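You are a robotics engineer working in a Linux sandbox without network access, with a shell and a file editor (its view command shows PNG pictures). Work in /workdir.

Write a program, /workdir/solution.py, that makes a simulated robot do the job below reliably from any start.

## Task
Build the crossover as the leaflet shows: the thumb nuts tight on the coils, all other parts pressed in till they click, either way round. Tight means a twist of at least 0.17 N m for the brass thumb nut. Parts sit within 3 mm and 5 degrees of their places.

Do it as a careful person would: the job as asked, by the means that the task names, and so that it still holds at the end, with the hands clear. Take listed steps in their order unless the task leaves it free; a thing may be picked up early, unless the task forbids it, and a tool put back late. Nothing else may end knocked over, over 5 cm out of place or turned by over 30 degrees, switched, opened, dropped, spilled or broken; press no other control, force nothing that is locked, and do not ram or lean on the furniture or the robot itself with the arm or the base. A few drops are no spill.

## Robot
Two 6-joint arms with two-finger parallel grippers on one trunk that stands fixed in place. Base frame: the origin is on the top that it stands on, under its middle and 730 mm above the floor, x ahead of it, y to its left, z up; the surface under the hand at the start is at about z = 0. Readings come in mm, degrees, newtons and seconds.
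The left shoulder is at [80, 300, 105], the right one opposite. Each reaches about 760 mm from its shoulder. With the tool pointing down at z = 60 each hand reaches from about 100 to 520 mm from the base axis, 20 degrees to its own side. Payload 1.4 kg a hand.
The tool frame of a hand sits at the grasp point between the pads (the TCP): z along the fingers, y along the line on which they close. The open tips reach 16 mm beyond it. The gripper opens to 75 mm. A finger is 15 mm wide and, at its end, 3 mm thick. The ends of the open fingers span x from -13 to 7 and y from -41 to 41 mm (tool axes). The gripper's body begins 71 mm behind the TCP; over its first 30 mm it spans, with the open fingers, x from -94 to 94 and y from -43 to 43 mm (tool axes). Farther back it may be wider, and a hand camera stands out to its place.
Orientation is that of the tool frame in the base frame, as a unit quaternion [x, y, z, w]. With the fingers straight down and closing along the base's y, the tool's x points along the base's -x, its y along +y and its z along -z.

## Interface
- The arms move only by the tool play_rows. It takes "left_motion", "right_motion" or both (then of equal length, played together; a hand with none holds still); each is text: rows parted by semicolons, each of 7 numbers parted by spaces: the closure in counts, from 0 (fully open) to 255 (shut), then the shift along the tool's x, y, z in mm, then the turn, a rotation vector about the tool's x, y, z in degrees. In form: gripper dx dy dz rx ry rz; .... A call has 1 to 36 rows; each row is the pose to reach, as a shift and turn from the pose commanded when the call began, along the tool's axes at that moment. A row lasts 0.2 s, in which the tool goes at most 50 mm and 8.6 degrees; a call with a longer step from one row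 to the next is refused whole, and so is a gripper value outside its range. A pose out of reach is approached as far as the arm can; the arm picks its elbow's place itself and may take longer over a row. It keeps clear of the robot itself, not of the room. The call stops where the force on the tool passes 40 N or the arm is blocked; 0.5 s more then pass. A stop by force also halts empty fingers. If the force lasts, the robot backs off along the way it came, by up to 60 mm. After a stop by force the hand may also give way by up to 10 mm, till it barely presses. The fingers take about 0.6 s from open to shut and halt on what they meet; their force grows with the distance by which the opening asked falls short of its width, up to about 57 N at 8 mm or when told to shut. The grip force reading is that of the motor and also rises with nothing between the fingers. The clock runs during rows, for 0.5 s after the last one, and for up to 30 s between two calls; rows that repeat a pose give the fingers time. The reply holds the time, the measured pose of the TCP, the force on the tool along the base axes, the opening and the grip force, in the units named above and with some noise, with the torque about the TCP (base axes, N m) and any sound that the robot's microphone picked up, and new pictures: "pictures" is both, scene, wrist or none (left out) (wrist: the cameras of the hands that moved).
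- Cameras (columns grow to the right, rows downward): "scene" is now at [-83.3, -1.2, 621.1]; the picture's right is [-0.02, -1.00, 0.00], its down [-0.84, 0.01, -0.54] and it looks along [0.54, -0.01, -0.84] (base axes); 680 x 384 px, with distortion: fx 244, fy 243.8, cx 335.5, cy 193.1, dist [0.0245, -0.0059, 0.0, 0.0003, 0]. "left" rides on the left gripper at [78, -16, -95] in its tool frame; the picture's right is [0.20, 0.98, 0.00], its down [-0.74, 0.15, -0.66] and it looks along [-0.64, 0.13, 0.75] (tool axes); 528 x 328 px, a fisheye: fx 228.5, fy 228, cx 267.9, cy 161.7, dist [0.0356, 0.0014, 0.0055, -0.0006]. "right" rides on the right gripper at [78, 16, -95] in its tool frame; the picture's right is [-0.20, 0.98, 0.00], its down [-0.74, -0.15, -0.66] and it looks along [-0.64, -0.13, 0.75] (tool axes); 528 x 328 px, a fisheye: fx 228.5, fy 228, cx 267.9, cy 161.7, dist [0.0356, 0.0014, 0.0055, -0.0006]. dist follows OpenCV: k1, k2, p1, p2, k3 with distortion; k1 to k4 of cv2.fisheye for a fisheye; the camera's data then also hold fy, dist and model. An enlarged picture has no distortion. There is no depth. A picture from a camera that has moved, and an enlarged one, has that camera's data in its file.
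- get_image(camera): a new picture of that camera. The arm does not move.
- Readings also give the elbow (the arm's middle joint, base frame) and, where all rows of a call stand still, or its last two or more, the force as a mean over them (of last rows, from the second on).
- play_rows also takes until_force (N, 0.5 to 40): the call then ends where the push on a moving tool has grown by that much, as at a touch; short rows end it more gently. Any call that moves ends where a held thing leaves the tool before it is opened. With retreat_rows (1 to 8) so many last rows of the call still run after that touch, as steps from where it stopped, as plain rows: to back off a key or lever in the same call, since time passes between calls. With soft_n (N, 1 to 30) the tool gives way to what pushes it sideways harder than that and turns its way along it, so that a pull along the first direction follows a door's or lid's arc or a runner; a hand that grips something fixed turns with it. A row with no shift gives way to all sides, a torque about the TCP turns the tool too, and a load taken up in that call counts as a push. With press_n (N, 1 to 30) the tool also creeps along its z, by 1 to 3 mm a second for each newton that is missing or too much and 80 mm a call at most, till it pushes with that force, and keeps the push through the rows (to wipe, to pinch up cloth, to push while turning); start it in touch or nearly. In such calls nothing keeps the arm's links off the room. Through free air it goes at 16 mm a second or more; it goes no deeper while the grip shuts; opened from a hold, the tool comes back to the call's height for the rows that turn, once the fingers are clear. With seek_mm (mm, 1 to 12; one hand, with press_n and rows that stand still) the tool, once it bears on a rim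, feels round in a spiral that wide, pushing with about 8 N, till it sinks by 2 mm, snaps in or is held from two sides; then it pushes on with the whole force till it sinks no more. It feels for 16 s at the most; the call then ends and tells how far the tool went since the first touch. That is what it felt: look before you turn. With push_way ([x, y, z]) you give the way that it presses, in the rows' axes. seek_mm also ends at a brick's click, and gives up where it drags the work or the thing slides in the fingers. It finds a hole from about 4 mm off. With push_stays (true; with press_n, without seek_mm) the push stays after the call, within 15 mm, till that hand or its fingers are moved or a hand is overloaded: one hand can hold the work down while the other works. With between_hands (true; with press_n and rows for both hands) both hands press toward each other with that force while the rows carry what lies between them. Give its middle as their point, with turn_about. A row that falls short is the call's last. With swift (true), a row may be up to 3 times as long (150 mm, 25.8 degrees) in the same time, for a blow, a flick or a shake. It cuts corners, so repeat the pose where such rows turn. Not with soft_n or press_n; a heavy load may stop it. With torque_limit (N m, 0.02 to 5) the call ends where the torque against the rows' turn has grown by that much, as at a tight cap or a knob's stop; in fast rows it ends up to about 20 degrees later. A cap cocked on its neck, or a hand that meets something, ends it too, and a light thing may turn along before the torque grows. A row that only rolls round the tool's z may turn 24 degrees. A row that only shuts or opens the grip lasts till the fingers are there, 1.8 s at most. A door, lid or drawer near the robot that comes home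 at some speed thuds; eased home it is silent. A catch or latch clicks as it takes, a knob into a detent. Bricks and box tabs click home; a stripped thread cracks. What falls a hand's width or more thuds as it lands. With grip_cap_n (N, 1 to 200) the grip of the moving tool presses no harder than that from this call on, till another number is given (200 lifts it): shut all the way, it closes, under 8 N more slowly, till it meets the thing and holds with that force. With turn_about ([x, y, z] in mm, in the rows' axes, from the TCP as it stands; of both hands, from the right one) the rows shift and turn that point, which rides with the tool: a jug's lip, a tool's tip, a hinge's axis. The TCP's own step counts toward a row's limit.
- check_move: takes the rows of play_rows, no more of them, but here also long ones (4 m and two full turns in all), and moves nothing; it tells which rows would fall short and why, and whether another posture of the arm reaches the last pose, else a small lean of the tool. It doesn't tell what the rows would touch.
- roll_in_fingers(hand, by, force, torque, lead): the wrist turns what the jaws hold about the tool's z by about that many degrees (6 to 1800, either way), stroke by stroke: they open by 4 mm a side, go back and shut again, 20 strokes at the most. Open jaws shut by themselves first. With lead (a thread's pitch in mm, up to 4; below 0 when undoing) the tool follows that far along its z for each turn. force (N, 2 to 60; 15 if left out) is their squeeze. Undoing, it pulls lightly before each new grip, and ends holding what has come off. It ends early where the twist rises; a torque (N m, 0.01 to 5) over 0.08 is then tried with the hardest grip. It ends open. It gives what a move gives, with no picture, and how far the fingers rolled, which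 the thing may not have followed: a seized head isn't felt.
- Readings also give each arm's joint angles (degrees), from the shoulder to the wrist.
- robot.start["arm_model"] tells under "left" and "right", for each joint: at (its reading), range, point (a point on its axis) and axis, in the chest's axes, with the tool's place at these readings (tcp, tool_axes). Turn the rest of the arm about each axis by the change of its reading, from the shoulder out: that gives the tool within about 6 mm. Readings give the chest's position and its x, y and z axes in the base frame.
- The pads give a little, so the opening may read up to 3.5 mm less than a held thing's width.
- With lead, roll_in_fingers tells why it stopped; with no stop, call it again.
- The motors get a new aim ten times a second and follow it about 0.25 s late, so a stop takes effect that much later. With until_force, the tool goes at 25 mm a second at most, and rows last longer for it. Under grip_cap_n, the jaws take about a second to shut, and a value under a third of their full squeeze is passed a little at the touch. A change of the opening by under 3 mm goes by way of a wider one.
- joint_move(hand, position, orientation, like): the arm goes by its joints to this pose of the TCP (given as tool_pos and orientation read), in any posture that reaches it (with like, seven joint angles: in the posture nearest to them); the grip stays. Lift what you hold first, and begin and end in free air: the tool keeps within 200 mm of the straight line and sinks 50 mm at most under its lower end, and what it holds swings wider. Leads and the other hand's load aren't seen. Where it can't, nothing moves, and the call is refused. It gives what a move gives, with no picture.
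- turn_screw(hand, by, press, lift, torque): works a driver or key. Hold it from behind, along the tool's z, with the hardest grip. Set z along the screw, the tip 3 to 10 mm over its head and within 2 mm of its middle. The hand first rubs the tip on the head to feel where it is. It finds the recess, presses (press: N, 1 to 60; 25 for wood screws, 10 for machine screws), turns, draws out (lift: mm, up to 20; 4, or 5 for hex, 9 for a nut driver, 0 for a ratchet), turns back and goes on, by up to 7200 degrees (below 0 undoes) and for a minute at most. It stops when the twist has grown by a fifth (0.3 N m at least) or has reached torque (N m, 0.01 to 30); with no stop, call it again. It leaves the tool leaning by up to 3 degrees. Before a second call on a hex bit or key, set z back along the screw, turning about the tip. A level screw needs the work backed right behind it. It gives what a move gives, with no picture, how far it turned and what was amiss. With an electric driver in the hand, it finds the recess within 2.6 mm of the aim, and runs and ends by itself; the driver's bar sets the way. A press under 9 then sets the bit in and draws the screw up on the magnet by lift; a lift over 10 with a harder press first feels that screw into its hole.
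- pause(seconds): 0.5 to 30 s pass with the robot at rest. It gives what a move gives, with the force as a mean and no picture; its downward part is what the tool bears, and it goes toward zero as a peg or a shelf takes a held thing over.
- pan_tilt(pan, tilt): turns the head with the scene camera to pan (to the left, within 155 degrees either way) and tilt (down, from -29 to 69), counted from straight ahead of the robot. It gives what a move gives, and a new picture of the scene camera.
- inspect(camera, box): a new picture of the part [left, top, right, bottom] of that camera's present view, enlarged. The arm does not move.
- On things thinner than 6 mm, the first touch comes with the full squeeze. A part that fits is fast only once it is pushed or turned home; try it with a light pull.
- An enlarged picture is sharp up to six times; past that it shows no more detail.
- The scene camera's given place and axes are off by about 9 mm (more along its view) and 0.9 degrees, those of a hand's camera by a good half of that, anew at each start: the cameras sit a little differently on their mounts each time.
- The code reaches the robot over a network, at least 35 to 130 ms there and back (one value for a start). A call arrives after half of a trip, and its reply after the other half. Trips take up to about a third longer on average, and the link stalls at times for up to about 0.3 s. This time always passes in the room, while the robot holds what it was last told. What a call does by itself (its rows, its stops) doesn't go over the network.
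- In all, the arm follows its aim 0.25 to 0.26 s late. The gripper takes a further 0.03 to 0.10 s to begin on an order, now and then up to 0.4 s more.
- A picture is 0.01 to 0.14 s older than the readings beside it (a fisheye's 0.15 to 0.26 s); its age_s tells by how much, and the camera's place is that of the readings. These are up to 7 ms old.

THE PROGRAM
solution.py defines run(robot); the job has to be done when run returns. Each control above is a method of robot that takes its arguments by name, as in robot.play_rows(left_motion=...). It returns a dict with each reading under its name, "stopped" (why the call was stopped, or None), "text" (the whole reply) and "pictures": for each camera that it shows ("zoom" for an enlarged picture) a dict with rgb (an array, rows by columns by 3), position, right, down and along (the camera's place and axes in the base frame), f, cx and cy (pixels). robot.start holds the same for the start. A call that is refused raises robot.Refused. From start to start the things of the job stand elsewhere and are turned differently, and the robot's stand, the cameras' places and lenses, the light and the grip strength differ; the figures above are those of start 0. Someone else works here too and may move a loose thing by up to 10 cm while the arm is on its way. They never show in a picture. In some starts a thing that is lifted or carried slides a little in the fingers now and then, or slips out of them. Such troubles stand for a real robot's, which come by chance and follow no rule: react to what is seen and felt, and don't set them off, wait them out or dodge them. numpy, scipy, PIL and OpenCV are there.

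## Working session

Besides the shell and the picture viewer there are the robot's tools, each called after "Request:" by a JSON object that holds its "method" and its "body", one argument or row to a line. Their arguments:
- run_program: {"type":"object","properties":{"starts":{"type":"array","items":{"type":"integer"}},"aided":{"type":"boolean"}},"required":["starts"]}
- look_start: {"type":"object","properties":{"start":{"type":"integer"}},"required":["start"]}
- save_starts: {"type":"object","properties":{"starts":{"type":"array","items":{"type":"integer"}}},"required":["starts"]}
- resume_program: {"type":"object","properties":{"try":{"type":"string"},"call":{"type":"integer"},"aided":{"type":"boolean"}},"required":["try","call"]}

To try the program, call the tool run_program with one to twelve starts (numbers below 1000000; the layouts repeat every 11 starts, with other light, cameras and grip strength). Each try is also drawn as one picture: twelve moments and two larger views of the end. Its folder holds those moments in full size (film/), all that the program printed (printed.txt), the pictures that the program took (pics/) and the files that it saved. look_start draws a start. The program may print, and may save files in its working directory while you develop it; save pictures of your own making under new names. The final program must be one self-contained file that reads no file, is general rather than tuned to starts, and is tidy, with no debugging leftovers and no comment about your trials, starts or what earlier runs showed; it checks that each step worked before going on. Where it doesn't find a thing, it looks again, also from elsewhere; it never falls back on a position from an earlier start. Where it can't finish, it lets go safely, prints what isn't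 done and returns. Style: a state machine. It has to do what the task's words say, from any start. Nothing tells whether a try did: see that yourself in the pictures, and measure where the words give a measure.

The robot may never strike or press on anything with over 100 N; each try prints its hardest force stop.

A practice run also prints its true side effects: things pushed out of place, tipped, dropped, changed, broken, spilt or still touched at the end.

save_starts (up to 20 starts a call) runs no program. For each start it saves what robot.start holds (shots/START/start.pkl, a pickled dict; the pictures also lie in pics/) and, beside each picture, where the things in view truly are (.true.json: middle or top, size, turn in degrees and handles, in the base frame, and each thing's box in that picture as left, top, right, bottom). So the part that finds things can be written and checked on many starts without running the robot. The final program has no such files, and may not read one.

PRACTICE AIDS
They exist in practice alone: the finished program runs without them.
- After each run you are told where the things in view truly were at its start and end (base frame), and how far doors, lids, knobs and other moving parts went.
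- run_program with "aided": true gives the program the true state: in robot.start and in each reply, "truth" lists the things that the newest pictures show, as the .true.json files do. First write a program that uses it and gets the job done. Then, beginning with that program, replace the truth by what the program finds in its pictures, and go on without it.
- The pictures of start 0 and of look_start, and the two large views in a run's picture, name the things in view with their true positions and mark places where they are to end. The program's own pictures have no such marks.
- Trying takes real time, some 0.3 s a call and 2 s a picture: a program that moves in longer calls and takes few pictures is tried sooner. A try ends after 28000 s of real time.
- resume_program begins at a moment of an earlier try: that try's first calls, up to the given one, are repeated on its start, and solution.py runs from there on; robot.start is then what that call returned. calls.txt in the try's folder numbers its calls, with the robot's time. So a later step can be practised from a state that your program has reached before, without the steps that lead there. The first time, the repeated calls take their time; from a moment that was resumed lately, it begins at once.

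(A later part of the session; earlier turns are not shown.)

```bash
cd /workdir; cat src/b_solids.py src/c_things.py
```

```text
# ----------------------------------------------------------------------------
# Solids: what the things are made of, for predicting pictures and clearances.
# ----------------------------------------------------------------------------

class Hull:
    """The convex hull of some points."""

    def __init__(self, material, points):
        self.material = material
        self.points = np.array(points, float)
        self.planes = np.unique(ConvexHull(self.points).equations.round(5), axis=0)
        on = np.abs(self.points @ self.planes[:, :3].T + self.planes[:, 3]) < 0.02
        pairs = np.argwhere(np.triu(on.astype(int) @ on.T >= 2, 1))
        self.edges = self.points[pairs]
        self.centre = (self.points.min(0) + self.points.max(0)) / 2
        self.bound = norm(self.points - self.centre).max()

    def hit(self, eye, rays):
        """Distance along each ray to the surface, and the normal there."""
        slope = rays @ self.planes[:, :3].T
        with np.errstate(divide="ignore", invalid="ignore"):
            reach = -(self.planes[:, :3] @ eye + self.planes[:, 3]) / slope
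        entering = np.where(slope < 0, reach, -np.inf)
        near, far = entering.max(1), np.where(slope >= 0, reach, np.inf).min(1)
        return np.where((near <= far) & (near > 0), near, np.inf), self.planes[entering.argmax(1), :3]

    def outline(self, eye):
        return self.edges

    def distance(self, points):
        return (points @ self.planes[:, :3].T + self.planes[:, 3]).max(-1)


class Drum:
    """An upright cylinder, a tube if it has a bore."""

    def __init__(self, material, radius, low, high, at=(0, 0), bore=0.0):
        self.material, self.radius, self.bore = material, radius, bore
        self.low, self.high = low, high
        self.centre = np.r_[at, (low + high) / 2]
        self.bound = np.hypot(radius, (high - low) / 2)
        self.points = np.vstack([self._rim(radius, z, 16)[:-1] for z in (low, high)])
        rims = [self._rim(r, z, int(np.clip(5 * r, 16, 120)))
                for r in filter(None, (radius, bore))
                for z in ([high] if high - low < 0.3 else [low, high])]
        self.edges = np.concatenate([np.stack([rim[:-1], rim[1:]], 1) for rim in rims])

    def _rim(self, radius, z, count):
        angles = np.linspace(0, 2 * np.pi, count + 1)
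        return np.c_[self.centre[:2] + radius * np.c_[np.cos(angles), np.sin(angles)], 0 * angles + z]

    def hit(self, eye, rays):
        start, flat = eye[:2] - self.centre[:2], rays[:, :2]
        square = np.maximum((flat ** 2).sum(1), 1e-12)
        closest = -(flat @ start) / square
        with np.errstate(divide="ignore", invalid="ignore"):
            outer, inner = (np.sqrt(closest ** 2 - (start @ start - r ** 2) / square)
                            for r in (self.radius, self.bore))
            ends = (np.array([[self.low], [self.high]]) - eye[2]) / rays[:, 2]
        near = np.maximum(closest - outer, ends.min(0))
        far = np.minimum(closest + outer, ends.max(0))
        in_bore = (np.abs(near - closest) < inner) & (self.bore > 0)
        near = np.where(in_bore, closest + inner, near)
        radial = np.c_[unit(start + np.nan_to_num(near)[:, None] * flat), 0 * near]
        normal = np.where((near == ends.min(0))[:, None], -np.sign(rays[:, 2:]) * Z,
                          np.where(in_bore[:, None], -radial, radial))
        return np.where((near <= far) & (near > 0), near, np.inf), normal

    def outline(self, eye):
        away = eye[:2] - self.centre[:2]
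        if norm(away) <= self.radius or self.high - self.low < 0.3:
            return self.edges
        angles = np.arctan2(away[1], away[0]) + np.array([-1, 1]) * np.arccos(self.radius / norm(away))
        sides = self.centre[:2] + self.radius * np.c_[np.cos(angles), np.sin(angles)]
        return np.concatenate([self.edges, [[[*side, self.low], [*side, self.high]] for side in sides]])

    def distance(self, points):
        offset = points - self.centre
        return np.maximum(norm(offset[..., :2]) - self.radius,
                          np.abs(offset[..., 2]) - (self.high - self.low) / 2)


def box(material, size, low, high, at=(0, 0)):
    corners = np.array(list(itertools.product((-0.5, 0.5), repeat=3)))
    return Hull(material, corners * np.r_[size, high - low] + np.r_[at, (low + high) / 2])


@dataclass
class Body:
    """Solids at a pose."""
    solids: list
    pose: np.ndarray

    def distance(self, points):
        local = apply(inverse(self.pose), points)
        return np.min([solid.distance(local) for solid in self.solids], axis=0)


def cast(bodies, eye, rays):
    """What each ray meets first: depth, body number, material number and normal."""
    depth = np.full(len(rays), np.inf)
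    owner, material = np.full((2, len(rays)), -1)
    normal = np.zeros((len(rays), 3))
    for number, body in enumerate(bodies):
        local_eye, local_rays = apply(inverse(body.pose), eye), rays @ body.pose[:3, :3]
        for solid in body.solids:
            way = solid.centre - local_eye
            chosen = np.flatnonzero((local_rays @ way) ** 2 >= way @ way - solid.bound ** 2)
            if len(chosen):
                reach, facing = solid.hit(local_eye, local_rays[chosen])
                nearer = reach < depth[chosen]
                chosen = chosen[nearer]
                depth[chosen], owner[chosen] = reach[nearer], number
                material[chosen] = MATERIALS.index(solid.material)
                normal[chosen] = facing[nearer] @ body.pose[:3, :3].T
    return depth, owner, material, normal


# ----------------------------------------------------------------------------
# The kit. The board's frame lies in the middle of its top: x away from the
# robot, y to the left. A part's frame lies in its middle, z up.
# ----------------------------------------------------------------------------

PALETTE = {
    "mat": (113, 117, 125), "wood": (134, 113, 90), "board": (36, 80, 54), "white": (200, 195, 188),
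    "black": (37, 36, 36), "brass": (120, 92, 40), "copper": (124, 64, 30), "green": (71, 136, 75),
    "orange": (200, 106, 40), "yellow": (161, 131, 33), "blue": (46, 71, 128), "red": (135, 43, 38),
    "trace": (52, 112, 72), "steel": (140, 141, 142), "finger": (50, 49, 51), "bore": (62, 56, 46),
}
MATERIALS = list(PALETTE)
METALS = ("brass", "copper", "steel")


def colour_of(rgb):
    """Log brightness and two coordinates of hue, which count for more since shade leaves them alone."""
    basis = np.array([[1 / 3, 1 / 3, 1 / 3], [3 ** 0.5, 0, -3 ** 0.5], [-1, 2, -1]], np.float32)
    return np.log(np.asarray(rgb, np.float32) + 10) @ basis.T


COLOURS = colour_of(list(PALETTE.values()))

BOARD_SIZE, MAT_SIZE = (160, 310), (330, 740)
MAT_TOP, TABLE_TOP = -12.0, -23.0
WORK_LOW, WORK_HIGH = np.array([-290, -420]), np.array([290, 400])
TABLE_SIDES = (-420, 384)
STUDS = {"large coil": (40, 85), "medium coil": (40, 8), "small coil": (40, -60)}
COILS = {"large coil": (29, 30), "medium coil": (24, 26), "small coil": (19, 22)}
RINGS = {"yellow": (-37, 95), "blue": (-37, 47), "red": (-37, 3), "black": (-37, -36)}
CANS = {"yellow": (17, 45), "blue": (14.5, 40), "red": (12, 35), "black": (10.5, 30)}
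CLIPS = [(-40, -72), (-40, -105)]
TERMINALS = [(0, 139), (0, -139)]
FUSE_HOLDER = (48, -112)
STUD_END, RING_HEIGHT, WALL_HEIGHT = 11.0, 8.0, 6.0


def board_solids():
    solids = [box("board", BOARD_SIZE, -1.6, 0), box("wood", BOARD_SIZE, MAT_TOP, -1.6)]
    solids += [box("trace", (4.8, 240), 0, 0.03, (x, 0)) for x in (1.7, -68.2)]
    solids += [Drum("steel", 2.7, 0, 0.8, (72 * a, 147 * b)) for a in (-1, 1) for b in (-1, 1)]
    for name, (x, y) in STUDS.items():
        radius, height = COILS[name]
        solids += [Drum("brass", 3.1, height, height + STUD_END, (x, y)),
                   Drum("board", 3.0, 0, height, (x, y)),
                   Drum("white", radius + 1.5, 0, 0.06, (x - 0.25, y), radius - 0.2),
                   box("trace", (36, 4.8), 0, 0.03, (21, y))]
    for colour, (x, y) in RINGS.items():
        radius = CANS[colour][0] + 0.35
        solids += [Drum("white", radius + 4, 0, RING_HEIGHT, (x, y), radius),
                   Drum(colour, radius, 0, 0.1, (x, y)), box("trace", (70, 4.8), 0, 0.03, (-33, y))]
    for (x, y), side in itertools.product(CLIPS, (-1, 1)):
        solids += [box("brass", (30, 2.4), 0, WALL_HEIGHT, (x, y + 7.65 * side)),
                   box("brass", (2.4, 8), 0, WALL_HEIGHT, (x + 25.6 * side, y))]
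    sockets = [(*at, 36.9, 16.9) for at in TERMINALS] + [(*FUSE_HOLDER, 10.9, 28.9)]
    for (x, y, length, width), side in itertools.product(sockets, (-1, 1)):
        solids += [box("black", (length + 4, 2), 0, WALL_HEIGHT, (x, y + side * (width / 2 + 1))),
                   box("black", (2, width), 0, WALL_HEIGHT, (x + side * (length / 2 + 1), y))]
    return solids


def ground_solids():
    length, width = np.array(MAT_SIZE) / 2

    def outline(inset, heights):
        corner = [(20 * np.cos(a) - 20 - inset, 20 * np.sin(a) - 20 - inset) for a in np.radians([0, 45, 90])]
        return [(a * (length + x), b * (width + y), z)
                for x, y in corner for a in (-1, 1) for b in (-1, 1) for z in heights]

    solids = [Hull("mat", outline(1.5, (MAT_TOP - 1, MAT_TOP))), Hull("wood", outline(0, (TABLE_TOP, MAT_TOP - 0.5))),
              box("wood", (1200, TABLE_SIDES[1] - TABLE_SIDES[0]), TABLE_TOP - 20, TABLE_TOP, (100, np.mean(TABLE_SIDES))),
              box("black", (20000, 20000), -760, -750)]
    for side in (-1, 1):
        solids += [box("black", (6, 124), MAT_TOP, MAT_TOP + 8, (84 * side, 0)),
                   box("black", (64, 6), MAT_TOP, MAT_TOP + 8, (0, 159 * side))]
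    return solids


def leaflet_solids():
    """A slanted card with its props. Its frame lies in the middle of its foot."""
    return [Hull("white", [(x, y, z) for y in (-211, 211) for x, z in ((0, 0), (0, 8), (146, 264), (146, 0))])]


def coil_solids(radius, height):
    top = height / 2
    return [Drum("white", radius, top - 1.5, top, bore=3.5), Drum("white", radius, -top, 1.5 - top, bore=3.5),
            Drum("copper", radius - 1.4, 1.5 - top, top - 1.5), Drum("bore", 3.5, 0.1 - top, top - 0.1)]


def nut_solids():
    return [Drum("brass", 12.2, -1.2, 9.1, bore=3.3), Drum("brass", 6.3, -6.3, -1.2),
            Drum("brass", 9, -9.5, -6.3, bore=3.3), Drum("bore", 3.3, -9.4, 9.0)]


def can_solids(colour, radius, height):
    top = height / 2 - 0.4
    return [Drum(colour, radius, -top, top), Drum("steel", 0.47 * radius, top + 0.3, top + 0.4)]


def resistor_solids():
    return [box("white", (38.6, 11.6), -8.1, 8.1),
            *(box("steel", (4.4, 11.5), -8.25, 8.25, (x, 0)) for x in (-21.5, 21.5))]


def terminal_solids():
    return [box("green", (35.6, 15.6), -9.75, 9.7),
            *(Drum("steel", 2.55, 9.7, 11, (x, 0)) for x in (-13.5, -4.5, 4.5, 13.5))]


def fuse_solids():
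    return [box("orange", (27.5, 9.5), -5.8, 10.7), box("steel", (27.5, 9.5), -10.7, -5.8)]


@dataclass(eq=False)
class Kind:
    """A kind of part. A reversible one may go in upside down."""
    name: str
    size: tuple
    solids: list
    reversible: bool = False

    def __post_init__(self):
        self.round = self.size[0] == self.size[1]
        self.spins = np.array([spin(z=angle) for angle in range(0, 360, 15 if self.round else 180)])
        self.symmetries = np.concatenate([self.spins, self.spins @ spin(x=180)][:1 + self.reversible])
        self.points = np.vstack([solid.points for solid in self.solids])
        self.bound = norm(self.points).max()
        self.colours = sorted({MATERIALS.index(solid.material) for solid in self.solids
                               if solid.material not in ("steel", "bore")})

    def rests(self, step):
        """The orientations in which it can lie on level ground, the upright ones first."""
        bases = [(np.eye(4), True), (spin(x=90), False)]
        bases += [] if self.reversible else [(spin(x=180), True)]
        bases += [] if self.round else [(spin(y=90), False)]
        for base, axis_up in bases:
            period = step if axis_up and self.round else 180 if axis_up or self.reversible else 360
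            for angle in range(0, period, step):
                yield spin(z=angle) @ base

    def tilt(self, orientation):
        """How far it is from upright."""
        tilt = angle_between(orientation[:3, 2], Z)
        return min(tilt, 180 - tilt) if self.reversible else tilt

    def twin(self, matrix, model):
        """Of the poses that look the same, the one nearest to a model."""
        if self.reversible and matrix[:3, 2] @ model[:3, 2] < 0:
            matrix = matrix @ spin(x=180)
        relative = matrix[:3, :3].T @ model[:3, :3]
        angle = np.degrees(np.arctan2(relative[1, 0] - relative[0, 1], relative[0, 0] + relative[1, 1]))
        return matrix @ spin(z=angle if self.round else 180 * round(angle / 180))

    def below(self, orientation):
        """How far it reaches below its middle."""
        return -(self.points @ orientation[2, :3]).min()


@dataclass(eq=False)
class Place:
    """Where a part is to end, and how far it slides in to get there."""
    kind: Kind
    at: tuple
    floor: float
    depth: float
    fixing: str
    heading: float = 0.0

    @property
    def pose(self):
        return shift(*self.at, self.floor + self.kind.size[2] / 2) @ spin(z=self.heading)


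def kit_places():
    """The places in the leaflet's order."""
    nut = Kind("thumb nut", (25, 25, 19), nut_solids())
    resistor = Kind("resistor", (48, 12, 17), resistor_solids(), reversible=True)
    terminal = Kind("terminal block", (36, 16, 20), terminal_solids())
    fuse = Kind("fuse", (28, 10, 22), fuse_solids())
    places = [Place(Kind(name, (2 * radius, 2 * radius, height), coil_solids(radius, height), True),
                    STUDS[name], 0, height + STUD_END, "loose") for name, (radius, height) in COILS.items()]
    places += [Place(nut, STUDS[name], height, STUD_END, "thread") for name, (_, height) in COILS.items()]
    places += [Place(resistor, at, 0, WALL_HEIGHT, "click") for at in CLIPS]
    places += [Place(terminal, at, 0, WALL_HEIGHT, "click") for at in TERMINALS]
    places += [Place(fuse, FUSE_HOLDER, 0, WALL_HEIGHT, "click", 90)]
    for colour, (radius, height) in reversed(CANS.items()):
        can = Kind(f"{colour} capacitor", (2 * radius, 2 * radius, height), can_solids(colour, radius, height))
        places.append(Place(can, RINGS[colour], 0, RING_HEIGHT, "click"))
    return places


def ground_level(point):
    """Height of the board, the mat or the table under a point."""
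    for size, level in ((BOARD_SIZE, 0.0), (MAT_SIZE, MAT_TOP)):
        if (np.abs(point[:2]) < np.array(size) / 2).all():
            return level
    return TABLE_TOP


def uphill(point, radius):
    """The way towards a step in the ground near a point; zero if there is none."""
    ways = [turn((0, 0, angle)) @ X for angle in range(0, 360, 30)]
    rise = sum(ground_level(point + radius * way) * way for way in ways)
    return unit(rise) if norm(rise) > 1 else np.zeros(3)


BOARD, GROUND, LEAFLET, PLACES = board_solids(), ground_solids(), leaflet_solids(), kit_places()
KINDS = list(dict.fromkeys(place.kind for place in PLACES))
```

```bash
cd /workdir; cat src/d_vision.py src/e_finding.py
```

```text
# ----------------------------------------------------------------------------
# Pictures, and fitting a body's pose to the edges in them.
# ----------------------------------------------------------------------------

def camera_pose(picture):
    axes = np.array([picture["right"], picture["down"], picture["along"]]).T
    return pose(Rotation.from_matrix(axes).as_matrix(), picture["position"])


class View:
    """An undistorted picture with its camera's pose."""

    def __init__(self, picture, camera):
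        self.pose = camera
        self.f, self.middle = picture["f"], np.array([picture["cx"], picture["cy"]])
        self.rgb = np.asarray(picture["rgb"])
        self.size = np.array(self.rgb.shape[1::-1])
        self.colours = colour_of(self.rgb)
        self.light = np.zeros(3, np.float32)
        self._blurred = {}

    @property
    def eye(self):
        return self.pose[:3, 3]

    def project(self, points):
        local = apply(inverse(self.pose), points)
        return self.middle + self.f * local[..., :2] / np.maximum(local[..., 2:], 1.0)

    def rays(self, pixels):
        flat = (np.asarray(pixels) - self.middle) / self.f
        return unit(np.concatenate([flat, np.ones_like(flat[..., :1])], -1)) @ self.pose[:3, :3].T

    def scale(self, point):
        """Pixels to the mm at a point."""
        return self.f / norm(point - self.eye)

    def slide(self, matrix, pixels, level=None):
        """The pose moved by so many pixels, to a given height or at its present one."""
        ray = self.rays(self.project(matrix[:3, 3]) + pixels)
        level = matrix[2, 3] if level is None else level
        return pose(matrix[:3, :3], self.eye + ray * (level - self.eye[2]) / ray[2])

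    def inside(self, pixels, border=2):
        return ((pixels >= border) & (pixels <= self.size - 1 - border)).all(-1)

    def sample(self, pixels, blur):
        blur = round(blur * 4) / 4
        if blur not in self._blurred:
            self._blurred[blur] = cv2.GaussianBlur(self.colours, (0, 0), blur)
        return cv2.remap(self._blurred[blur], pixels.astype(np.float32), None, cv2.INTER_LINEAR,
                         borderMode=cv2.BORDER_REPLICATE) - self.light


@dataclass
class Edges:
    """Points on a body's visible edges, with the steps of hue and brightness expected across each."""
    points: np.ndarray
    pixels: np.ndarray
    normals: np.ndarray
    hues: np.ndarray
    lights: np.ndarray

    @property
    def sure(self):
        """Which of them must show in any light."""
        return np.hypot(norm(self.hues), np.clip(0, *self.lights.T)) > 0.2


def visible_edges(view, body, others, spacing):
    eye = apply(inverse(body.pose), view.eye)
    segments = np.concatenate([solid.outline(eye) for solid in body.solids])
    along = segments[:, 1] - segments[:, 0]
    ends = view.project(apply(body.pose, segments))
    lengths = np.minimum(norm(ends[:, 1] - ends[:, 0]), 2000)
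    total = np.cumsum(lengths)
    marks = np.arange(spacing / 2, total[-1], spacing)
    index = np.searchsorted(total, marks)
    points = segments[index, 1] - along[index] * ((total[index] - marks) / lengths[index])[:, None]
    pixels = view.project(apply(body.pose, points))
    seen = view.inside(pixels, 4)
    points, pixels, index = points[seen], pixels[seen], index[seen]
    tangent = unit(view.project(apply(body.pose, points + 0.1 * unit(along[index]))) - pixels)
    normals = np.c_[tangent[:, 1], -tangent[:, 0]]
    rays = view.rays(np.vstack([pixels - 0.25 * normals, pixels + 0.25 * normals]))
    depth, owner, material, facing = (a.reshape(2, len(points), *a.shape[1:])
                                      for a in cast([body, *others], view.eye, rays))
    distance = norm(points - eye)
    slack = 0.3 + distance / view.f
    visible = (((owner == 0) & (np.abs(depth - distance) < 4 * slack)).any(0)
               & (depth > distance - 4 * slack).all(0) & (material >= 0).all(0))
    keep = visible & ((material[0] != material[1]) | ((facing[0] * facing[1]).sum(1) < 0.8))
    shade = COLOURS[material[:, keep]]
    shade[..., 0] += 0.45 * (facing[:, keep, 2] - 1)
    steps = shade[1] - shade[0]
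    doubt = np.where(np.isin(MATERIALS, METALS)[material[:, keep]].any(0), 0.6, 0.3)
    return Edges(points[keep], pixels[keep], normals[keep], steps[:, 1:],
                 steps[:, :1] + doubt[:, None] * (-1, 1))


def edge_strength(change, edges):
    """How well changes of colour match the expected steps."""
    light, hue = change[..., 0], change[..., 1:]
    expected = np.clip(1.4 * light, edges.lights[:, :1], edges.lights[:, 1:])
    size = np.sqrt((edges.hues ** 2).sum(1)[:, None] + expected ** 2) + 1e-6
    match = np.maximum((hue @ edges.hues[:, :, None])[..., 0] + light * expected, 0) / size
    return match * match * match / (np.einsum("...i,...i", change, change) + 1e-9) / np.maximum(size, 0.6)


def edge_profiles(view, edges, step, count=12):
    """Edge strength at offsets along each edge's normal."""
    offsets = step * np.arange(-count - 1, count + 2)
    line = view.sample(edges.pixels[:, None] + offsets[:, None] * edges.normals[:, None], 0.3 + 0.5 * step)
    return offsets[1:-1], edge_strength(line[:, 2:] - line[:, :-2], edges)


def best_shift(view, edges, reach, step):
    """The shift of the whole outline in the picture that meets most edges, and how well."""
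    grid = step * np.arange(-int(reach / step), int(reach / step) + 1)
    shifts = np.stack(np.meshgrid(grid, grid), -1).reshape(-1, 2)
    moved = edges.pixels[:, None] + shifts
    across = step * edges.normals[:, None]
    blur = 0.3 + 0.5 * step
    change = view.sample(moved + across, blur) - view.sample(moved - across, blur)
    merit = (np.minimum(edge_strength(change, edges), 0.5) - 0.12).sum(0)
    return shifts[merit.argmax()], merit.max()


def information(shift_spread, turn_spread, axes=np.eye(3)):
    """Weight matrix of a pose known to these spreads along and about the axes."""
    weight = np.zeros((6, 6))
    weight[:3, :3] = axes @ np.diag(np.ones(3) / np.square(shift_spread)) @ axes.T
    weight[3:, 3:] = axes @ np.diag(np.ones(3) / np.square(turn_spread)) @ axes.T
    return weight


@dataclass
class Fit:
    pose: np.ndarray
    support: float
    weight: np.ndarray
    evidence: float


def fit_pose(view, body, others, prior, steps, spacing=5.0, expected=None):
    """Move the body until its edges lie on those of the picture.

    prior weighs the departure from the expected pose, by default the first one.
    steps are the pixel sizes of the search, from coarse to fine.
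    """
    now = body.pose
    expected = now if expected is None else expected
    result = Fit(now, 0.0, np.zeros((6, 6)), 0.0)
    for step in steps:
        edges = visible_edges(view, Body(body.solids, now), others, spacing)
        if len(edges.points) < 12:
            return Fit(now, 0.0, np.zeros((6, 6)), 0.0)
        offsets, strength = edge_profiles(view, edges, step)
        peak = (strength[:, 1:-1] >= strength[:, :-2]) & (strength[:, 1:-1] > strength[:, 2:])
        curve = np.minimum(strength[:, :-2] - 2 * strength[:, 1:-1] + strength[:, 2:], -1e-6)
        places = offsets[1:-1] + step * np.clip((strength[:, :-2] - strength[:, 2:]) / (2 * curve), -0.5, 0.5)
        merit = peak * np.minimum(strength[:, 1:-1], 0.6) ** 2
        for spread in step * np.array([5, 4, 3, 2.2, 1.6, 1.2]):
            points, pivot = apply(now, edges.points), now[:3, 3]
            pixels = view.project(points)
            gaps = places - ((pixels - edges.pixels) * edges.normals).sum(1)[:, None]
            share = merit * np.exp(-0.5 * (gaps / spread) ** 2)
            share /= share.sum(1, keepdims=True) + 0.006
            trust = share.sum(1)
            local = apply(inverse(view.pose), points)
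            gradient = np.c_[edges.normals, -(edges.normals * local[:, :2]).sum(1) / local[:, 2]]
            gradient = (gradient * view.f / local[:, 2:]) @ view.pose[:3, :3].T
            jacobian = np.c_[gradient, np.radians(np.cross(points - pivot, gradient))]
            scale = min(1.0, 60 / len(points)) / (0.5 * spread) ** 2
            weight = scale * (jacobian.T * trust) @ jacobian
            pull = scale * jacobian.T @ (share * gaps).sum(1) + prior @ difference(expected, now, pivot)
            now = nudge(now, np.linalg.solve(weight + prior, pull), pivot)
        sure = edges.sure
        result = Fit(now, trust[sure].sum() / max(sure.sum(), 10), weight,
                     (trust - 0.5) @ np.where(sure, 1, 0.6) * spacing)
    return result


# ----------------------------------------------------------------------------
# Finding parts: colours tell where to look, outlines what lies there and how.
# ----------------------------------------------------------------------------

@dataclass(eq=False)
class Part:
    kind: Kind
    pose: np.ndarray
    score: float = 0.0
    support: float = 0.0
    colour: float = 0.0

    @property
    def solids(self):
        return self.kind.solids

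    @property
    def position(self):
        return self.pose[:3, 3]

    @property
    def quality(self):
        return self.support + 0.5 * self.colour

    @property
    def convincing(self):
        return self.support > 0.5 and self.colour > 0.15 and self.quality > 0.8


def colour_costs(colours):
    """How unlike each material the colours are, allowing for glare and for light off the wood."""
    glossy = colour_of(np.hypot(list(PALETTE.values()), 100))
    tinted = COLOURS + np.outer(np.isin(MATERIALS, ("white", "black", "steel")), (-0.3, 0.3, 0))
    shade = np.where(np.isin(MATERIALS, METALS), 0.7, 0.42)
    costs = []
    for looks, penalty in ((COLOURS, 0.0), (glossy, 2.5), (tinted, 1.0)):
        saturations = norm(looks[:, 1:])
        along = colours[:, 1:] @ unit(looks[:, 1:]).T
        across = (colours[:, 1:] ** 2).sum(1, keepdims=True) - along ** 2
        costs.append(((along - saturations) / (0.1 + 0.18 * saturations)) ** 2 + penalty
                     + across / (0.1 + 0.03 * saturations) ** 2 + ((colours[:, :1] - looks[:, 0]) / shade) ** 2)
    return np.min(costs, axis=0)


def pixel_grid(low, high, step):
    return np.stack(np.meshgrid(np.arange(low[0], high[0], step), np.arange(low[1], high[1], step)), -1)


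def near(view, bodies, point, radius):
    """The bodies, cut down to the solids that can show around a point."""
    way = unit(point - view.eye)
    spread = radius / norm(point - view.eye)
    chosen = []
    for body in bodies:
        ways = apply(body.pose, [solid.centre for solid in body.solids]) - view.eye
        bounds = np.array([solid.bound for solid in body.solids])
        keep = norm(np.cross(ways, way)) < bounds + spread * (norm(ways) + bounds)
        if keep.any():
            chosen.append(Body(list(itertools.compress(body.solids, keep)), body.pose))
    return chosen


class Finder:
    """Looks for loose parts in one view, given the bodies that are known to be there.

    doubt is how far the ground may lie above or below its expected height.
    """

    def __init__(self, view, known, around, doubt):
        self.view, self.known, self.doubt = view, list(known), doubt
        self.cell = 2.0 * view.scale(around)
        self.grid = pixel_grid((0, 0), view.size, self.cell)
        rays = view.rays(self.grid).reshape(-1, 3)
        depth, _, expected, _ = cast(self.known, view.eye, rays)
        points = view.eye + rays * np.minimum(depth, 1e4)[:, None]
        self.expected = expected.reshape(self.grid.shape[:2])
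        view.light = np.zeros(3, np.float32)
        colours = view.sample(self.grid, 0.3 * self.cell).reshape(-1, 3)
        plain = (np.isin(expected, [MATERIALS.index(name) for name in ("mat", "wood", "board")])
                 & (np.abs(points[:, :2]) < np.array(MAT_SIZE) / 2 + (60, 0)).all(1))
        if plain.sum() > 50:
            view.light = np.median(colours[plain] - COLOURS[expected[plain]], axis=0).astype(np.float32)
        likeness = np.exp(-0.5 * colour_costs(colours - view.light))
        likeness[:, MATERIALS.index("trace"):] = 0
        likeness /= likeness.sum(1, keepdims=True) + 1e-3
        likeness[np.arange(len(expected)), expected] = 0
        self.likeness = likeness.reshape(*self.grid.shape[:2], -1).astype(np.float32)

    def spots(self, kind):
        """Points on the table at which the kind's colours gather, the strongest first."""
        size = min(kind.size) / 2.0
        likeness = self.likeness[..., kind.colours].sum(-1)
        heap = cv2.GaussianBlur(likeness, (0, 0), 0.4 * size) - cv2.GaussianBlur(likeness, (0, 0), 0.6 * kind.bound)
        peaks = (heap == ndimage.maximum_filter(heap, int(kind.bound * 0.8) | 1)) & (heap > 0.08)
        rays = self.view.rays(self.grid[peaks][np.argsort(-heap[peaks])])
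        rays = rays[rays[:, 2] < -0.15]
        points = self.view.eye + rays * ((MAT_TOP + kind.size[2] / 2 - self.view.eye[2]) / rays[:, 2:])
        return points[((points[:, :2] > WORK_LOW) & (points[:, :2] < WORK_HIGH)).all(1)]

    def find(self, kind, count, around=None, radius=np.inf):
        """Up to so many parts of a kind."""
        spots = self.spots(kind)
        if around is not None:
            spots = spots[norm((spots - around)[:, :2]) < radius]
        found = []
        for spot in spots[:count + 8]:
            if sum(part.quality > 1.05 for part in found) >= count:
                break
            if all(norm((spot - part.position)[:2]) > 0.7 * kind.bound for part in found):
                part = self.recognise(kind, spot)
                if part and part.convincing and all(
                        norm(part.position - other.position) > 0.8 * min(kind.size) for other in found):
                    found.append(part)
        found = sorted(found, key=lambda part: -part.score)[:count]
        for part in found:
            self.claim(part)
        return found

    def claim(self, part):
        """Count the part as known from now on."""
        self.known.append(part)
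        rays = self.view.rays(self.grid).reshape(-1, 3)
        covered = (cast([part], self.view.eye, rays)[1] == 0).reshape(self.grid.shape[:2])
        self.likeness[ndimage.binary_dilation(covered)] = 0

    def recognise(self, kind, spot):
        """The pose that best explains the picture around a spot."""
        view, scale = self.view, self.view.scale(spot)
        others = near(view, self.known, spot, 2 * kind.bound)
        rests = list(kind.rests(20))
        rise = uphill(spot, kind.bound + 14)
        if rise.any():
            rests += [spin(*(lean * np.cross(rise, Z))) @ rest
                      for rest in rests if kind.tilt(rest) < 1 for lean in (12, 24)]
        guesses = []
        for rest in rests:
            guess = self.lay(kind, pose(rest[:3, :3], spot), 0)
            edges = visible_edges(view, Body(kind.solids, guess), others, 0.16 * kind.bound * scale)
            if len(edges.points) >= 10:
                pixels, merit = best_shift(view, edges, 0.36 * kind.bound * scale, 0.07 * kind.bound * scale)
                guesses.append((merit, self.lay(kind, guess, pixels)))
        tried = []
        for _, guess in sorted(guesses, key=lambda guess: -guess[0]):
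            ups = [kind.twin(other, guess)[:3, 2] for other in tried]
            if len(tried) < 5 and all(angle_between(up, guess[:3, 2]) > (8 if abs(up[2]) > 0.5 else 50) for up in ups):
                tried.append(guess)
        parts = [self.refine(kind, guess, others) for guess in tried]
        return max(parts, key=lambda part: part.score, default=None)

    def lay(self, kind, matrix, pixels):
        """The pose moved by so many pixels and put down on the ground there."""
        leaning = 5 < kind.tilt(matrix) < 45
        for level in (0.0, MAT_TOP, TABLE_TOP):
            laid = self.view.slide(matrix, pixels, level + kind.below(matrix))
            lowest = apply(laid, kind.points[(kind.points @ laid[2, :3]).argmin()])
            if ground_level(lowest if leaning else laid[:3, 3]) >= level:
                break
        return laid

    def settle(self, kind, matrix, others):
        """The pose moved along the line of sight to the nearest touch with the ground."""
        ray = unit(matrix[:3, 3] - self.view.eye)
        moves = np.arange(-20, 20.1, 0.5)
        points = apply(matrix, kind.points) + moves[:, None, None] * ray
        gaps = np.min([body.distance(points).min(1) for body in others], axis=0)
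        touches = moves[:-1][(gaps[:-1] > 0.3) & (gaps[1:] <= 0.3)]
        return shift(*(ray * min(touches, key=abs, default=0))) @ matrix

    def refine(self, kind, guess, others):
        """Fit a part that lies flat or, where the ground is uneven, leans."""
        view, scale = self.view, self.view.scale(guess[:3, 3])
        steps, spacing = np.maximum(scale * np.array([0.9, 0.55, 0.3]), 0.8), 0.08 * kind.bound * scale
        flat = np.abs(guess[2, :3]).max() > 0.999
        prior = information((8, 8, self.doubt), (0.5, 0.5, 20))
        if uphill(guess[:3, 3], kind.bound + 3).any() or ground_level(guess[:3, 3]) == 0 or not flat:
            prior = information((8, 8, self.doubt), (8, 8, 20))
            guess = fit_pose(view, Body(kind.solids, guess), others, prior, steps[:2], spacing).pose
            guess, steps = self.settle(kind, guess, others), steps[1:]
        part = self.judge(kind, fit_pose(view, Body(kind.solids, guess), others, prior, steps, spacing), others)
        part.score *= 1.05 if kind.tilt(part.pose) < 30 else 1.0
        return part

    def judge(self, kind, fit, others):
        """Weigh the colours that a fitted part covers and the edges that it meets."""
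        view, scale = self.view, self.view.scale(fit.pose[:3, 3])
        corners = view.project(apply(fit.pose, kind.points))
        step = 0.06 * kind.bound * scale
        grid = pixel_grid(corners.min(0), corners.max(0), step).reshape(-1, 2)
        grid = grid[view.inside(grid)]
        rays = view.rays(grid)
        depth, _, material, _ = cast([Body(kind.solids, fit.pose)], view.eye, rays)
        behind, _, ground, _ = cast(others, view.eye, rays)
        seen = (depth < behind + 3) & (material >= 0)
        coloured = np.isin(material[seen], kind.colours)
        if coloured.sum() < 20:
            return Part(kind, fit.pose)
        costs = colour_costs(view.sample(grid[seen][None], 0.3 * step)[0])
        index = np.arange(seen.sum())
        agreement = np.clip((np.minimum(costs[index, ground[seen]], 10) - costs[index, material[seen]]) / 5, -1, 1)
        score = agreement.sum() * (step / scale) ** 2 + 6 * fit.evidence / scale
        return Part(kind, fit.pose, score, fit.support, agreement[coloured].mean())
```

```bash
cd /workdir; cat solution.py; echo ------; cat tm.py; echo ------; cat tdet.py; echo -----; cat lib2.py; echo ----; cat lib.py
```

```text
import sys; sys.path.insert(0,'/workdir')
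from lib import *
def run(robot):
    d=Dev(robot)
    for h in HANDS: d.cmd[h]=d.pose(h)
    for h in HANDS: d.goj(h,d.k[h].tool(np.array([0,-50,110,50,90,0.])))
    p=d.call('pan_tilt',pan=0,tilt=48)['pictures']['scene']
    def px(P):
        c=apply(inverse(campose(p)),P); return np.array([p['cx'],p['cy']])+p['f']*c[...,:2]/c[...,2:]
    c=px([640,40,130]); w=p['f']*.5; d.call('inspect',camera='scene',box=[int(c[0]-w),int(c[1]-w*.565),int(c[0]+w),int(c[1]+w*.565)])
    A=px([[x,y,z] for x in (115,610) for y in (-370,460) for z in (0,45)]); lo,hi=A.min(0),A.max(0); d.say(lo,hi,p['f'])
    h_=int(np.ceil((hi[1]-lo[1])/2))+3; w_=int(h_*680/384); d.say(w_,h_,(hi-lo)[0]/w_)
    for j in range(2):
        for i in range(3):
            x=int((lo[0]+hi[0])/2+(i-1.5)*(w_-4)); y=int(lo[1]+j*(h_-4))
            d.call('inspect',camera='scene',box=[x,y,x+w_,y+h_])
    for h in HANDS: d.call('inspect',camera=h,box=[178,85,358,265])
    d.save()
------
from lib2 import *
def mosaic(tiles):
    f=np.mean([t['f'] for t in tiles])
    corners=np.array([[(np.array(c)-[t['cx'],t['cy']])*f/t['f'] for c in ((0,0),np.array(t['rgb'].shape[1::-1])-1)] for t in tiles])
    low,high=corners[:,0].min(0),corners[:,1].max(0); size=tuple(np.floor(high-low).astype(int))
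    total=np.zeros((size[1],size[0],4),np.float32)
    for t,(c,_) in zip(tiles,corners):
        h,w=t['rgb'].shape[:2]; wgt=np.minimum.outer(np.minimum(np.arange(h),np.arange(h)[::-1]),np.minimum(np.arange(w),np.arange(w)[::-1])).clip(0,12)[...,None]**2
        A=np.c_[np.eye(2)*f/t['f'],c-low]
        total+=cv2.warpAffine((np.dstack([t['rgb'],np.ones((h,w))])*wgt).astype(np.float32),A,size)
    return dict(tiles[0],rgb=(total[...,:3]/np.maximum(total[...,3:],1e-6)).astype(np.uint8),f=f,cx=-low[0],cy=-low[1])
if __name__=='__main__':
  out={}
  for K in range(11,22):
    L=pickle.load(open(f'runs/020_start{K}/log.pkl','rb'))
    tiles=[e[2]['pictures']['zoom'] for e in L[5:11]]
    m=mosaic(tiles); v=View(m,shift(-357,-65,-23)@camera_pose(m)); t0=time.time()
    b=Body(BOARD+GROUND[:2]+GROUND[3:],np.eye(4)); oth=[Body(GROUND[2:3],np.eye(4))]
    e=visible_edges(v,Body(BOARD,np.eye(4)),[Body(GROUND,np.eye(4))],12); s=best_shift(v,e,60,3)
    c=v.project(np.zeros(3)); r=v.rays(c+s); p=v.eye+r*(-v.eye[2]/r[2])
    f=fit_pose(v,Body(b.solids,shift(*p)),oth,information(20,1.5),(3,2,1),9)
    v.pose=inverse(f.pose)@v.pose
    print(K,m['rgb'].shape,round(m['f']),s,round(f.support,2),f.pose[:3,3],turn_vector(f.pose),round(time.time()-t0,2))
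    out[K]=dict(pic=m,pose=v.pose,truth=L[3][2]['truth'],leaf=L[4][2]['pictures']['zoom'],wide=L[3][2]['pictures']['scene'],G=inverse(f.pose)@shift(-357,-65,-23))
    cv2.imwrite(f'v/mos{K}.png',draw(v,b,oth,6))
  pickle.dump(out,open('v/mos.pkl','wb'))
------
from pal import *
Ks=[int(a) for a in sys.argv[1:]] or list(M)
ALL=[]
_r=Finder.recognise
def rec(s,k,sp):
    p=_r(s,k,sp); ALL.append(p); return p
Finder.recognise=rec
for K in Ks:
    ALL.clear()
    d=M[K]; oth=[Body(GROUND,np.eye(4))]
    v=View(d['leaf'],d['pose']); best=[]
    for yaw in (-6,-3,0,3,6):
        g=shift(210,-20,-23)@spin(z=yaw); e=visible_edges(v,Body(LEAFLET,g),oth,8); s,m=best_shift(v,e,70,2); best.append((m,v.slide(g,s)))
    f=fit_pose(v,Body(LEAFLET,max(best,key=lambda b:b[0])[1]),oth,information((30,30,.1),(.05,.05,5)),(3,2,1))
    d['leaflet']=f.pose
    v=View(d['pic'],d['pose']); t0=time.time()
    F=Finder(v,[Body(BOARD,np.eye(4)),oth[0],Body(LEAFLET,f.pose)],np.zeros(3),0.1); t1=time.time(); parts=[]
    for k in sorted(KINDS,key=lambda k:-np.prod(k.size)):
        parts+=F.find(k,sum(p.kind is k for p in PLACES))
    print('==',K,'leaf',f.support.round(2),f.pose[:2,3],'time',round(t1-t0,1),round(time.time()-t1,1),len(parts),'min sup/col',min(p.support for p in parts).round(2),min(p.colour for p in parts).round(2))
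    fp=[p for p in ALL if p and all(norm(p.position-q.position)>15 or q.kind is not p.kind for q in parts)]; print('   tried',len(ALL),'false',[(p.kind.name[:7],float(round(p.support,2)),float(round(p.colour,2))) for p in sorted(fp,key=lambda p:-p.quality)[:3]])
    for t in d['truth']:
        if 'tilt' not in t or 'board' in t['name']: continue
        k,P=true_pose(t); c=[p for p in parts if p.kind is k]
        p=min(c,key=lambda p:norm(p.position-P[:3,3]),default=None)
        if p is None or norm(p.position-P[:3,3])>15: print('  MISSED',t['name'],t['centre'],t['tilt'],p and (p.position+[357,65,23],p.support,p.colour)); continue
        tilt=angle_between(p.pose[:3,2],Z); e=p.position-P[:3,3]; dy=0 if k.round or t['tilt']>45 else wrap(np.degrees(np.arctan2(p.pose[1,0],p.pose[0,0])-np.arctan2(P[1,0],P[0,0])),180)
        if norm(e)>3.5 or abs(tilt-t["tilt"])>7 or abs(dy)>4 or p.quality<.98: print('  ',k.name,t['centre'],e.round(1),'tilt',t['tilt'],round(tilt),'dyaw',round(dy),'sup',round(p.support,2),'col',round(p.colour,2))
    d['parts']=[(p.kind.name,p.pose) for p in parts]
if len(Ks)==11: pickle.dump(M,open('v/mos.pkl','wb'))
-----
from lib import *
for _f in sorted(glob.glob('/workdir/src/[b-z]_*.py')): exec(compile(open(_f).read(),_f,'exec'))
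from mont import mont
def draw(view,body,others=(),sp=3,im=None,col=(255,0,255),z=1):
    if im is None: im=cv2.resize(np.ascontiguousarray(view.rgb[:,:,::-1]),None,fx=z,fy=z,interpolation=cv2.INTER_CUBIC)
    e=visible_edges(view,body,list(others),sp)
    for p,c in zip(e.pixels,~e.sure):
        q=(p+.5)*z-.5; im[int(round(q[1])),int(round(q[0]))]=(255,255,0) if c else col
    return im
----
import pickle, os, sys, time, glob, json
for _f in sorted(glob.glob('/workdir/src/a_*.py')): exec(compile(open(_f).read(),_f,'exec'))
np.set_printoptions(precision=2, suppress=True, linewidth=200)
def meas(r,h): return pose(Rotation.from_quat(r[h+'_orientation']).as_matrix(), r[h+'_tool_pos'])
def campose(p): return pose(Rotation.from_matrix(np.array([p['right'],p['down'],p['along']]).T).as_matrix(),p['position'])
def down(yaw=0,pitch=0,roll=0): return turn([0,0,yaw])@DOWN@turn([0,pitch,0])@turn([roll,0,0])
class Dev:
    def __init__(s,robot):
        s.robot=robot; s.r=robot.start; s.log=[]; s.grip={'left':0,'right':0}; s.f=open('log.txt','w')
        s.cmd={h:pose(DOWN,s.r[h+'_tool_pos']) for h in HANDS}
        s.k={h:Kinematics(s.r['arm_model'][h],pose(np.array(s.r['chest axes']).T,s.r['chest position'])) for h in HANDS}
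        s.log.append(('start',{},s.r,dict(s.cmd),s.r))
    def say(s,*a): print(*a,file=s.f,flush=True)
    def call(s,name,**k):
        r=getattr(s.robot,name)(**k)
        if 'time_s' in r: s.r=r
        for key in r:
            if 'reach' in key: s.say(key,r[key])
        s.log.append((name,k,r,{h:c.copy() for h,c in s.cmd.items()},s.r)); return r
    def pose(s,h): return meas(s.r,h)
    def play(s,h,poses,**k):
        C=inverse(s.cmd[h]); rows=[[s.grip[h],*(C@P)[:3,3],*turn_vector(C@P)] for P in poses]
        first=s.cmd[h]; s.cmd[h]=poses[-1]
        r=s.call('play_rows',**{h+'_motion':';'.join(' '.join(f'{x:.3f}' for x in r) for r in rows)},**k)
        if r['stopped']:
            s.say('STOP',r['stopped'])
            if 'measured one' in r['stopped']: s.cmd[h]=s.pose(h)
            else: s.cmd[h]=min([blend(a,b,t) for a,b in zip([first]+poses,poses) for t in np.linspace(0,1,9)],key=lambda P:norm(P[:3,3]-s.pose(h)[:3,3]))
        return r
    def goj(s,h,P,**kw):
        k=s.k[h]; a=k.solve(s.cmd[h]); b=k.solve(P)
        for n in range(1,37):
            ps=[k.tool(a+(b-a)*i/n) for i in range(n+1)]
            d=np.array([difference(q,p,p[:3,3]) for p,q in zip(ps,ps[1:])])
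            if norm(d[:,:3]).max()<40 and norm(d[:,3:]).max()<8.3: break
        return s.play(h,ps[1:],**kw)
    def st(s,h,tag=''):
        r=s.r; s.say(tag,r['time_s'],r[h+'_tool_pos'],turn_vector(s.pose(h)[:3,:3]@DOWN),'F',r[h+'_ft_force'],'w',r[h+'_gripper_width'],r[h+'_finger_force'],r['stopped'])
    def save(s): pickle.dump(s.log,open('log.pkl','wb'))
def scenebox(p,P,half):
    c=apply(inverse(campose(p)),P); u=c[0]/c[2]; v=c[1]/c[2]; r2=u*u+v*v; g=1+p['dist'][0]*r2+p['dist'][1]*r2*r2
    x=p['cx']+p['f']*u*g; y=p['cy']+p['f']*v*g
    return [int(x-half*1.77),int(y-half),int(x+half*1.77),int(y+half)]
def fishbox(p,P,half):
    c=apply(inverse(campose(p)),P); r=np.hypot(c[0],c[1]); t=np.arctan2(r,c[2]); g=t*(1+p['dist'][0]*t*t+p['dist'][1]*t**4+p['dist'][2]*t**6)/r
    x=p['cx']+p['f']*c[0]*g; y=p['cy']+p['f']*c[1]*g
    return [int(max(0,x-half)),int(max(0,y-half)),int(min(528,x+half)),int(min(328,y+half))]
```

```bash
cd /workdir; cat t2.py; echo ------; cat fingermodel.py; echo -----; cat pal.py; ls runs; ls v | head -50
```

```text
from lib2 import *
from scipy.optimize import least_squares
V=pickle.load(open('v/views2.pkl','rb')); B=shift(357,65,23)
for run in ('005_start3','005_start9'):
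  s=pickle.load(open(f'/workdir/runs/{run}/log.pkl','rb'))[0][2]
  for h in HANDS:
    k=Kinematics(s['arm_model'][h],pose(np.array(s['chest axes']).T,s['chest position']))
    A=[o for o in V if o[0]==run and o[1]==h]; Q=np.array([k.solve(meas(o[4],h)) for o in A]); dirn=np.sign(np.diff(Q,axis=0,prepend=Q[:1]))
    mount=inverse(meas(A[0][4],h))@camera_pose(A[0][2])
    ch=[k.chain(q) for q in Q]
    G=np.array([[np.cross((M@shift(-30,0,-90))[:3,3]-p[j],-Z)@ax[j]/300 for j in range(6)] for M,p,ax in ch])
    def res(x,use,show=False):
        x=x*use; R=[]
        for o,(M,p,ax),g,dn in zip(A,ch,G,dirn):
            dq=x[:6]+x[12:18]*g+x[18:24]*dn+x[30:36]*np.tanh(g*30); C=camera_pose(o[2]); 
            step=np.r_[np.radians(np.cross(ax,M[:3,3]-p)).T@dq,ax.T@dq]
            C=nudge(nudge(C@nudge(np.eye(4),x[6:12],np.zeros(3)),step,M[:3,3]),x[24:30],k.base)
            R.append(difference(o[3],C,M[:3,3]))
        R=np.array(R)
        if show: print('   rms',R.std(0),'max',np.abs(R).max(0))
        return np.r_[(R/[.7,.7,.7,.2,.2,.2]).ravel(),x/np.r_[[2]*6,[5]*3,[.5]*3,[2]*6,[.5]*6,[2]*3,[.5]*3,[.5]*6]]
    print(run,h,mount[:3,3])
    for name,idx in (('off+mount',range(12)),('+flex',range(18)),('+dir',range(24)),('+base',range(30)),('+gravlash',range(36))):
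        use=np.zeros(36); use[list(idx)]=1
        x=least_squares(res,np.zeros(36),args=(use,),loss='soft_l1',max_nfev=12).x*use; print(' ',name,end=''); res(x,use,1)
    print(x.reshape(6,6))
------
F0=dict(t0=1.5,t1=2.8,t2=7,t3=20,b0=-4,b1=-8,b2=-24,b3=-52,f0=5.5,gap=0.0,lean=1.0,z2=-3.)
def fingers(p,w):
    zs=[16,14,p['z2'],-30]; S=[]
    for s in (-1,1):
        sec=[[(x,s*(w/2+p['gap']+y+p['lean']*(16-z)/46),z) for x in ((p['f0'] if i==0 else 7),p[f'b{i}']) for y in (0,p[f't{i}']*(1 if x>0 or i<2 else .5))] for i,z in enumerate(zs)]
        S+=[Hull('finger',a+b) for a,b in zip(sec,sec[1:])]
    return S
SKY=[box('mat',(3000,3000),300,310),box('mat',(10,3000),-1000,310,(-400,0))]
-----
from lib2 import *
M=pickle.load(open('v/mos.pkl','rb'))
def kind_of(name):
    key=name.replace(' copper','').replace('brass ','').replace('ceramic ','').replace('green ','').replace('orange blade ','').replace(' can ',' ')
    return next((k for k in KINDS if k.name==key),None)
def true_pose(t):
    k=kind_of(t['name']); yaw=t['yaw']+(90 if t['size'][1]>t['size'][0] else 0)
    return k,shift(*(np.array(t['centre'])-[357,65,23]))@spin(z=yaw)
if __name__=='__main__':
  acc={m:[] for m in MATERIALS}; ims=[]
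  for K,d in M.items():
    v=View(d['pic'],d['pose']); oth=[Body(BOARD,np.eye(4)),Body(GROUND,np.eye(4))]; bodies=[]
    for t in d['truth']:
        if 'tilt' not in t: print(K,t); continue
        if 'board' in t['name'] or t['tilt']>3: continue
        k,P=true_pose(t); f=fit_pose(v,Body(k.solids,P),oth,information((4,4,.1),(.1,.1,4)),(1.5,1),3); bodies.append(Body(k.solids,f.pose))
        if K in (15,):
            c=v.project(P[:3,3]).astype(int)
            im=draw(v,bodies[-1],oth,1.5,z=3); ims.append(np.pad(im,((210,210),(210,210),(0,0)))[3*c[1]+30:3*c[1]+390,3*c[0]+30:3*c[0]+390])
    g=np.stack(np.meshgrid(np.arange(0,v.size[0],3),np.arange(0,v.size[1],3)),-1); R=v.rays(g.reshape(-1,2))
    dep,own,mat,nor=cast(bodies+oth,v.eye,R); pts=v.eye+R*dep[:,None]; col=v.sample(g,1.0).reshape(-1,3)
    ok=(np.abs(pts[:,1])<375)&(np.abs(pts[:,0])<215)
    mat2=mat.reshape(g.shape[:2]); pure=(ndimage.minimum_filter(mat2,3)==ndimage.maximum_filter(mat2,3)).ravel()
    ref=np.median(col[ok&(mat==0)],0); print(K,'mat',np.exp(ref)-10)
    col=col-ref+COLOURS[0]
    for i,m in enumerate(MATERIALS):
        sel=ok&(mat==i)&pure&((own<len(bodies))|(m in('mat','wood','board'))); 
        if sel.any(): acc[m].append(col[sel][::max(1,sel.sum()//500)])
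  for m,a in acc.items():
    if not a: continue
    a=np.vstack(a); l=a.mean(1); h=a-l[:,None]; hm=np.median(h,0); u=unit(hm); w=np.cross(u,unit([1,1,1.]))
    print(m,(np.exp(hm+np.median(l))-10).round(),'light',np.percentile(l-np.median(l),[3,16,84,97]),'sat',norm(hm).round(2),np.percentile((h-hm)@u,[3,16,84,97]),'side',np.percentile((h-hm)@w,[3,16,84,97]))
  mont(ims,8,'v/m.png',250)
002_start0
003_start0
004_start0
005_start3
005_start9
006_start0
006_start10
006_start6
006_start7
007_start0
007_start6
007_start7
008_start0
009_start3
010_start1
010_start3
010_start9
011_start0
012_start0
013_start0
014_start0
015_start0
016_start0
017_start0
018_start0
018_start11
018_start22
018_start33
018_start6
019_start0
019_start11
019_start22
019_start33
019_start6
020_start11
020_start12
020_start13
020_start14
020_start15
020_start16
020_start17
020_start18
020_start19
020_start20
020_start21
boardP.pkl
close.pkl
fingerP.pkl
fingerP2.pkl
m.png
m1.png
mos.pkl
mos11.png
mos12.png
mos13.png
mos14.png
mos15.png
mos16.png
mos17.png
mos18.png
mos19.png
mos20.png
mos21.png
o1.txt
o2.txt
views.pkl
views2.pkl
```

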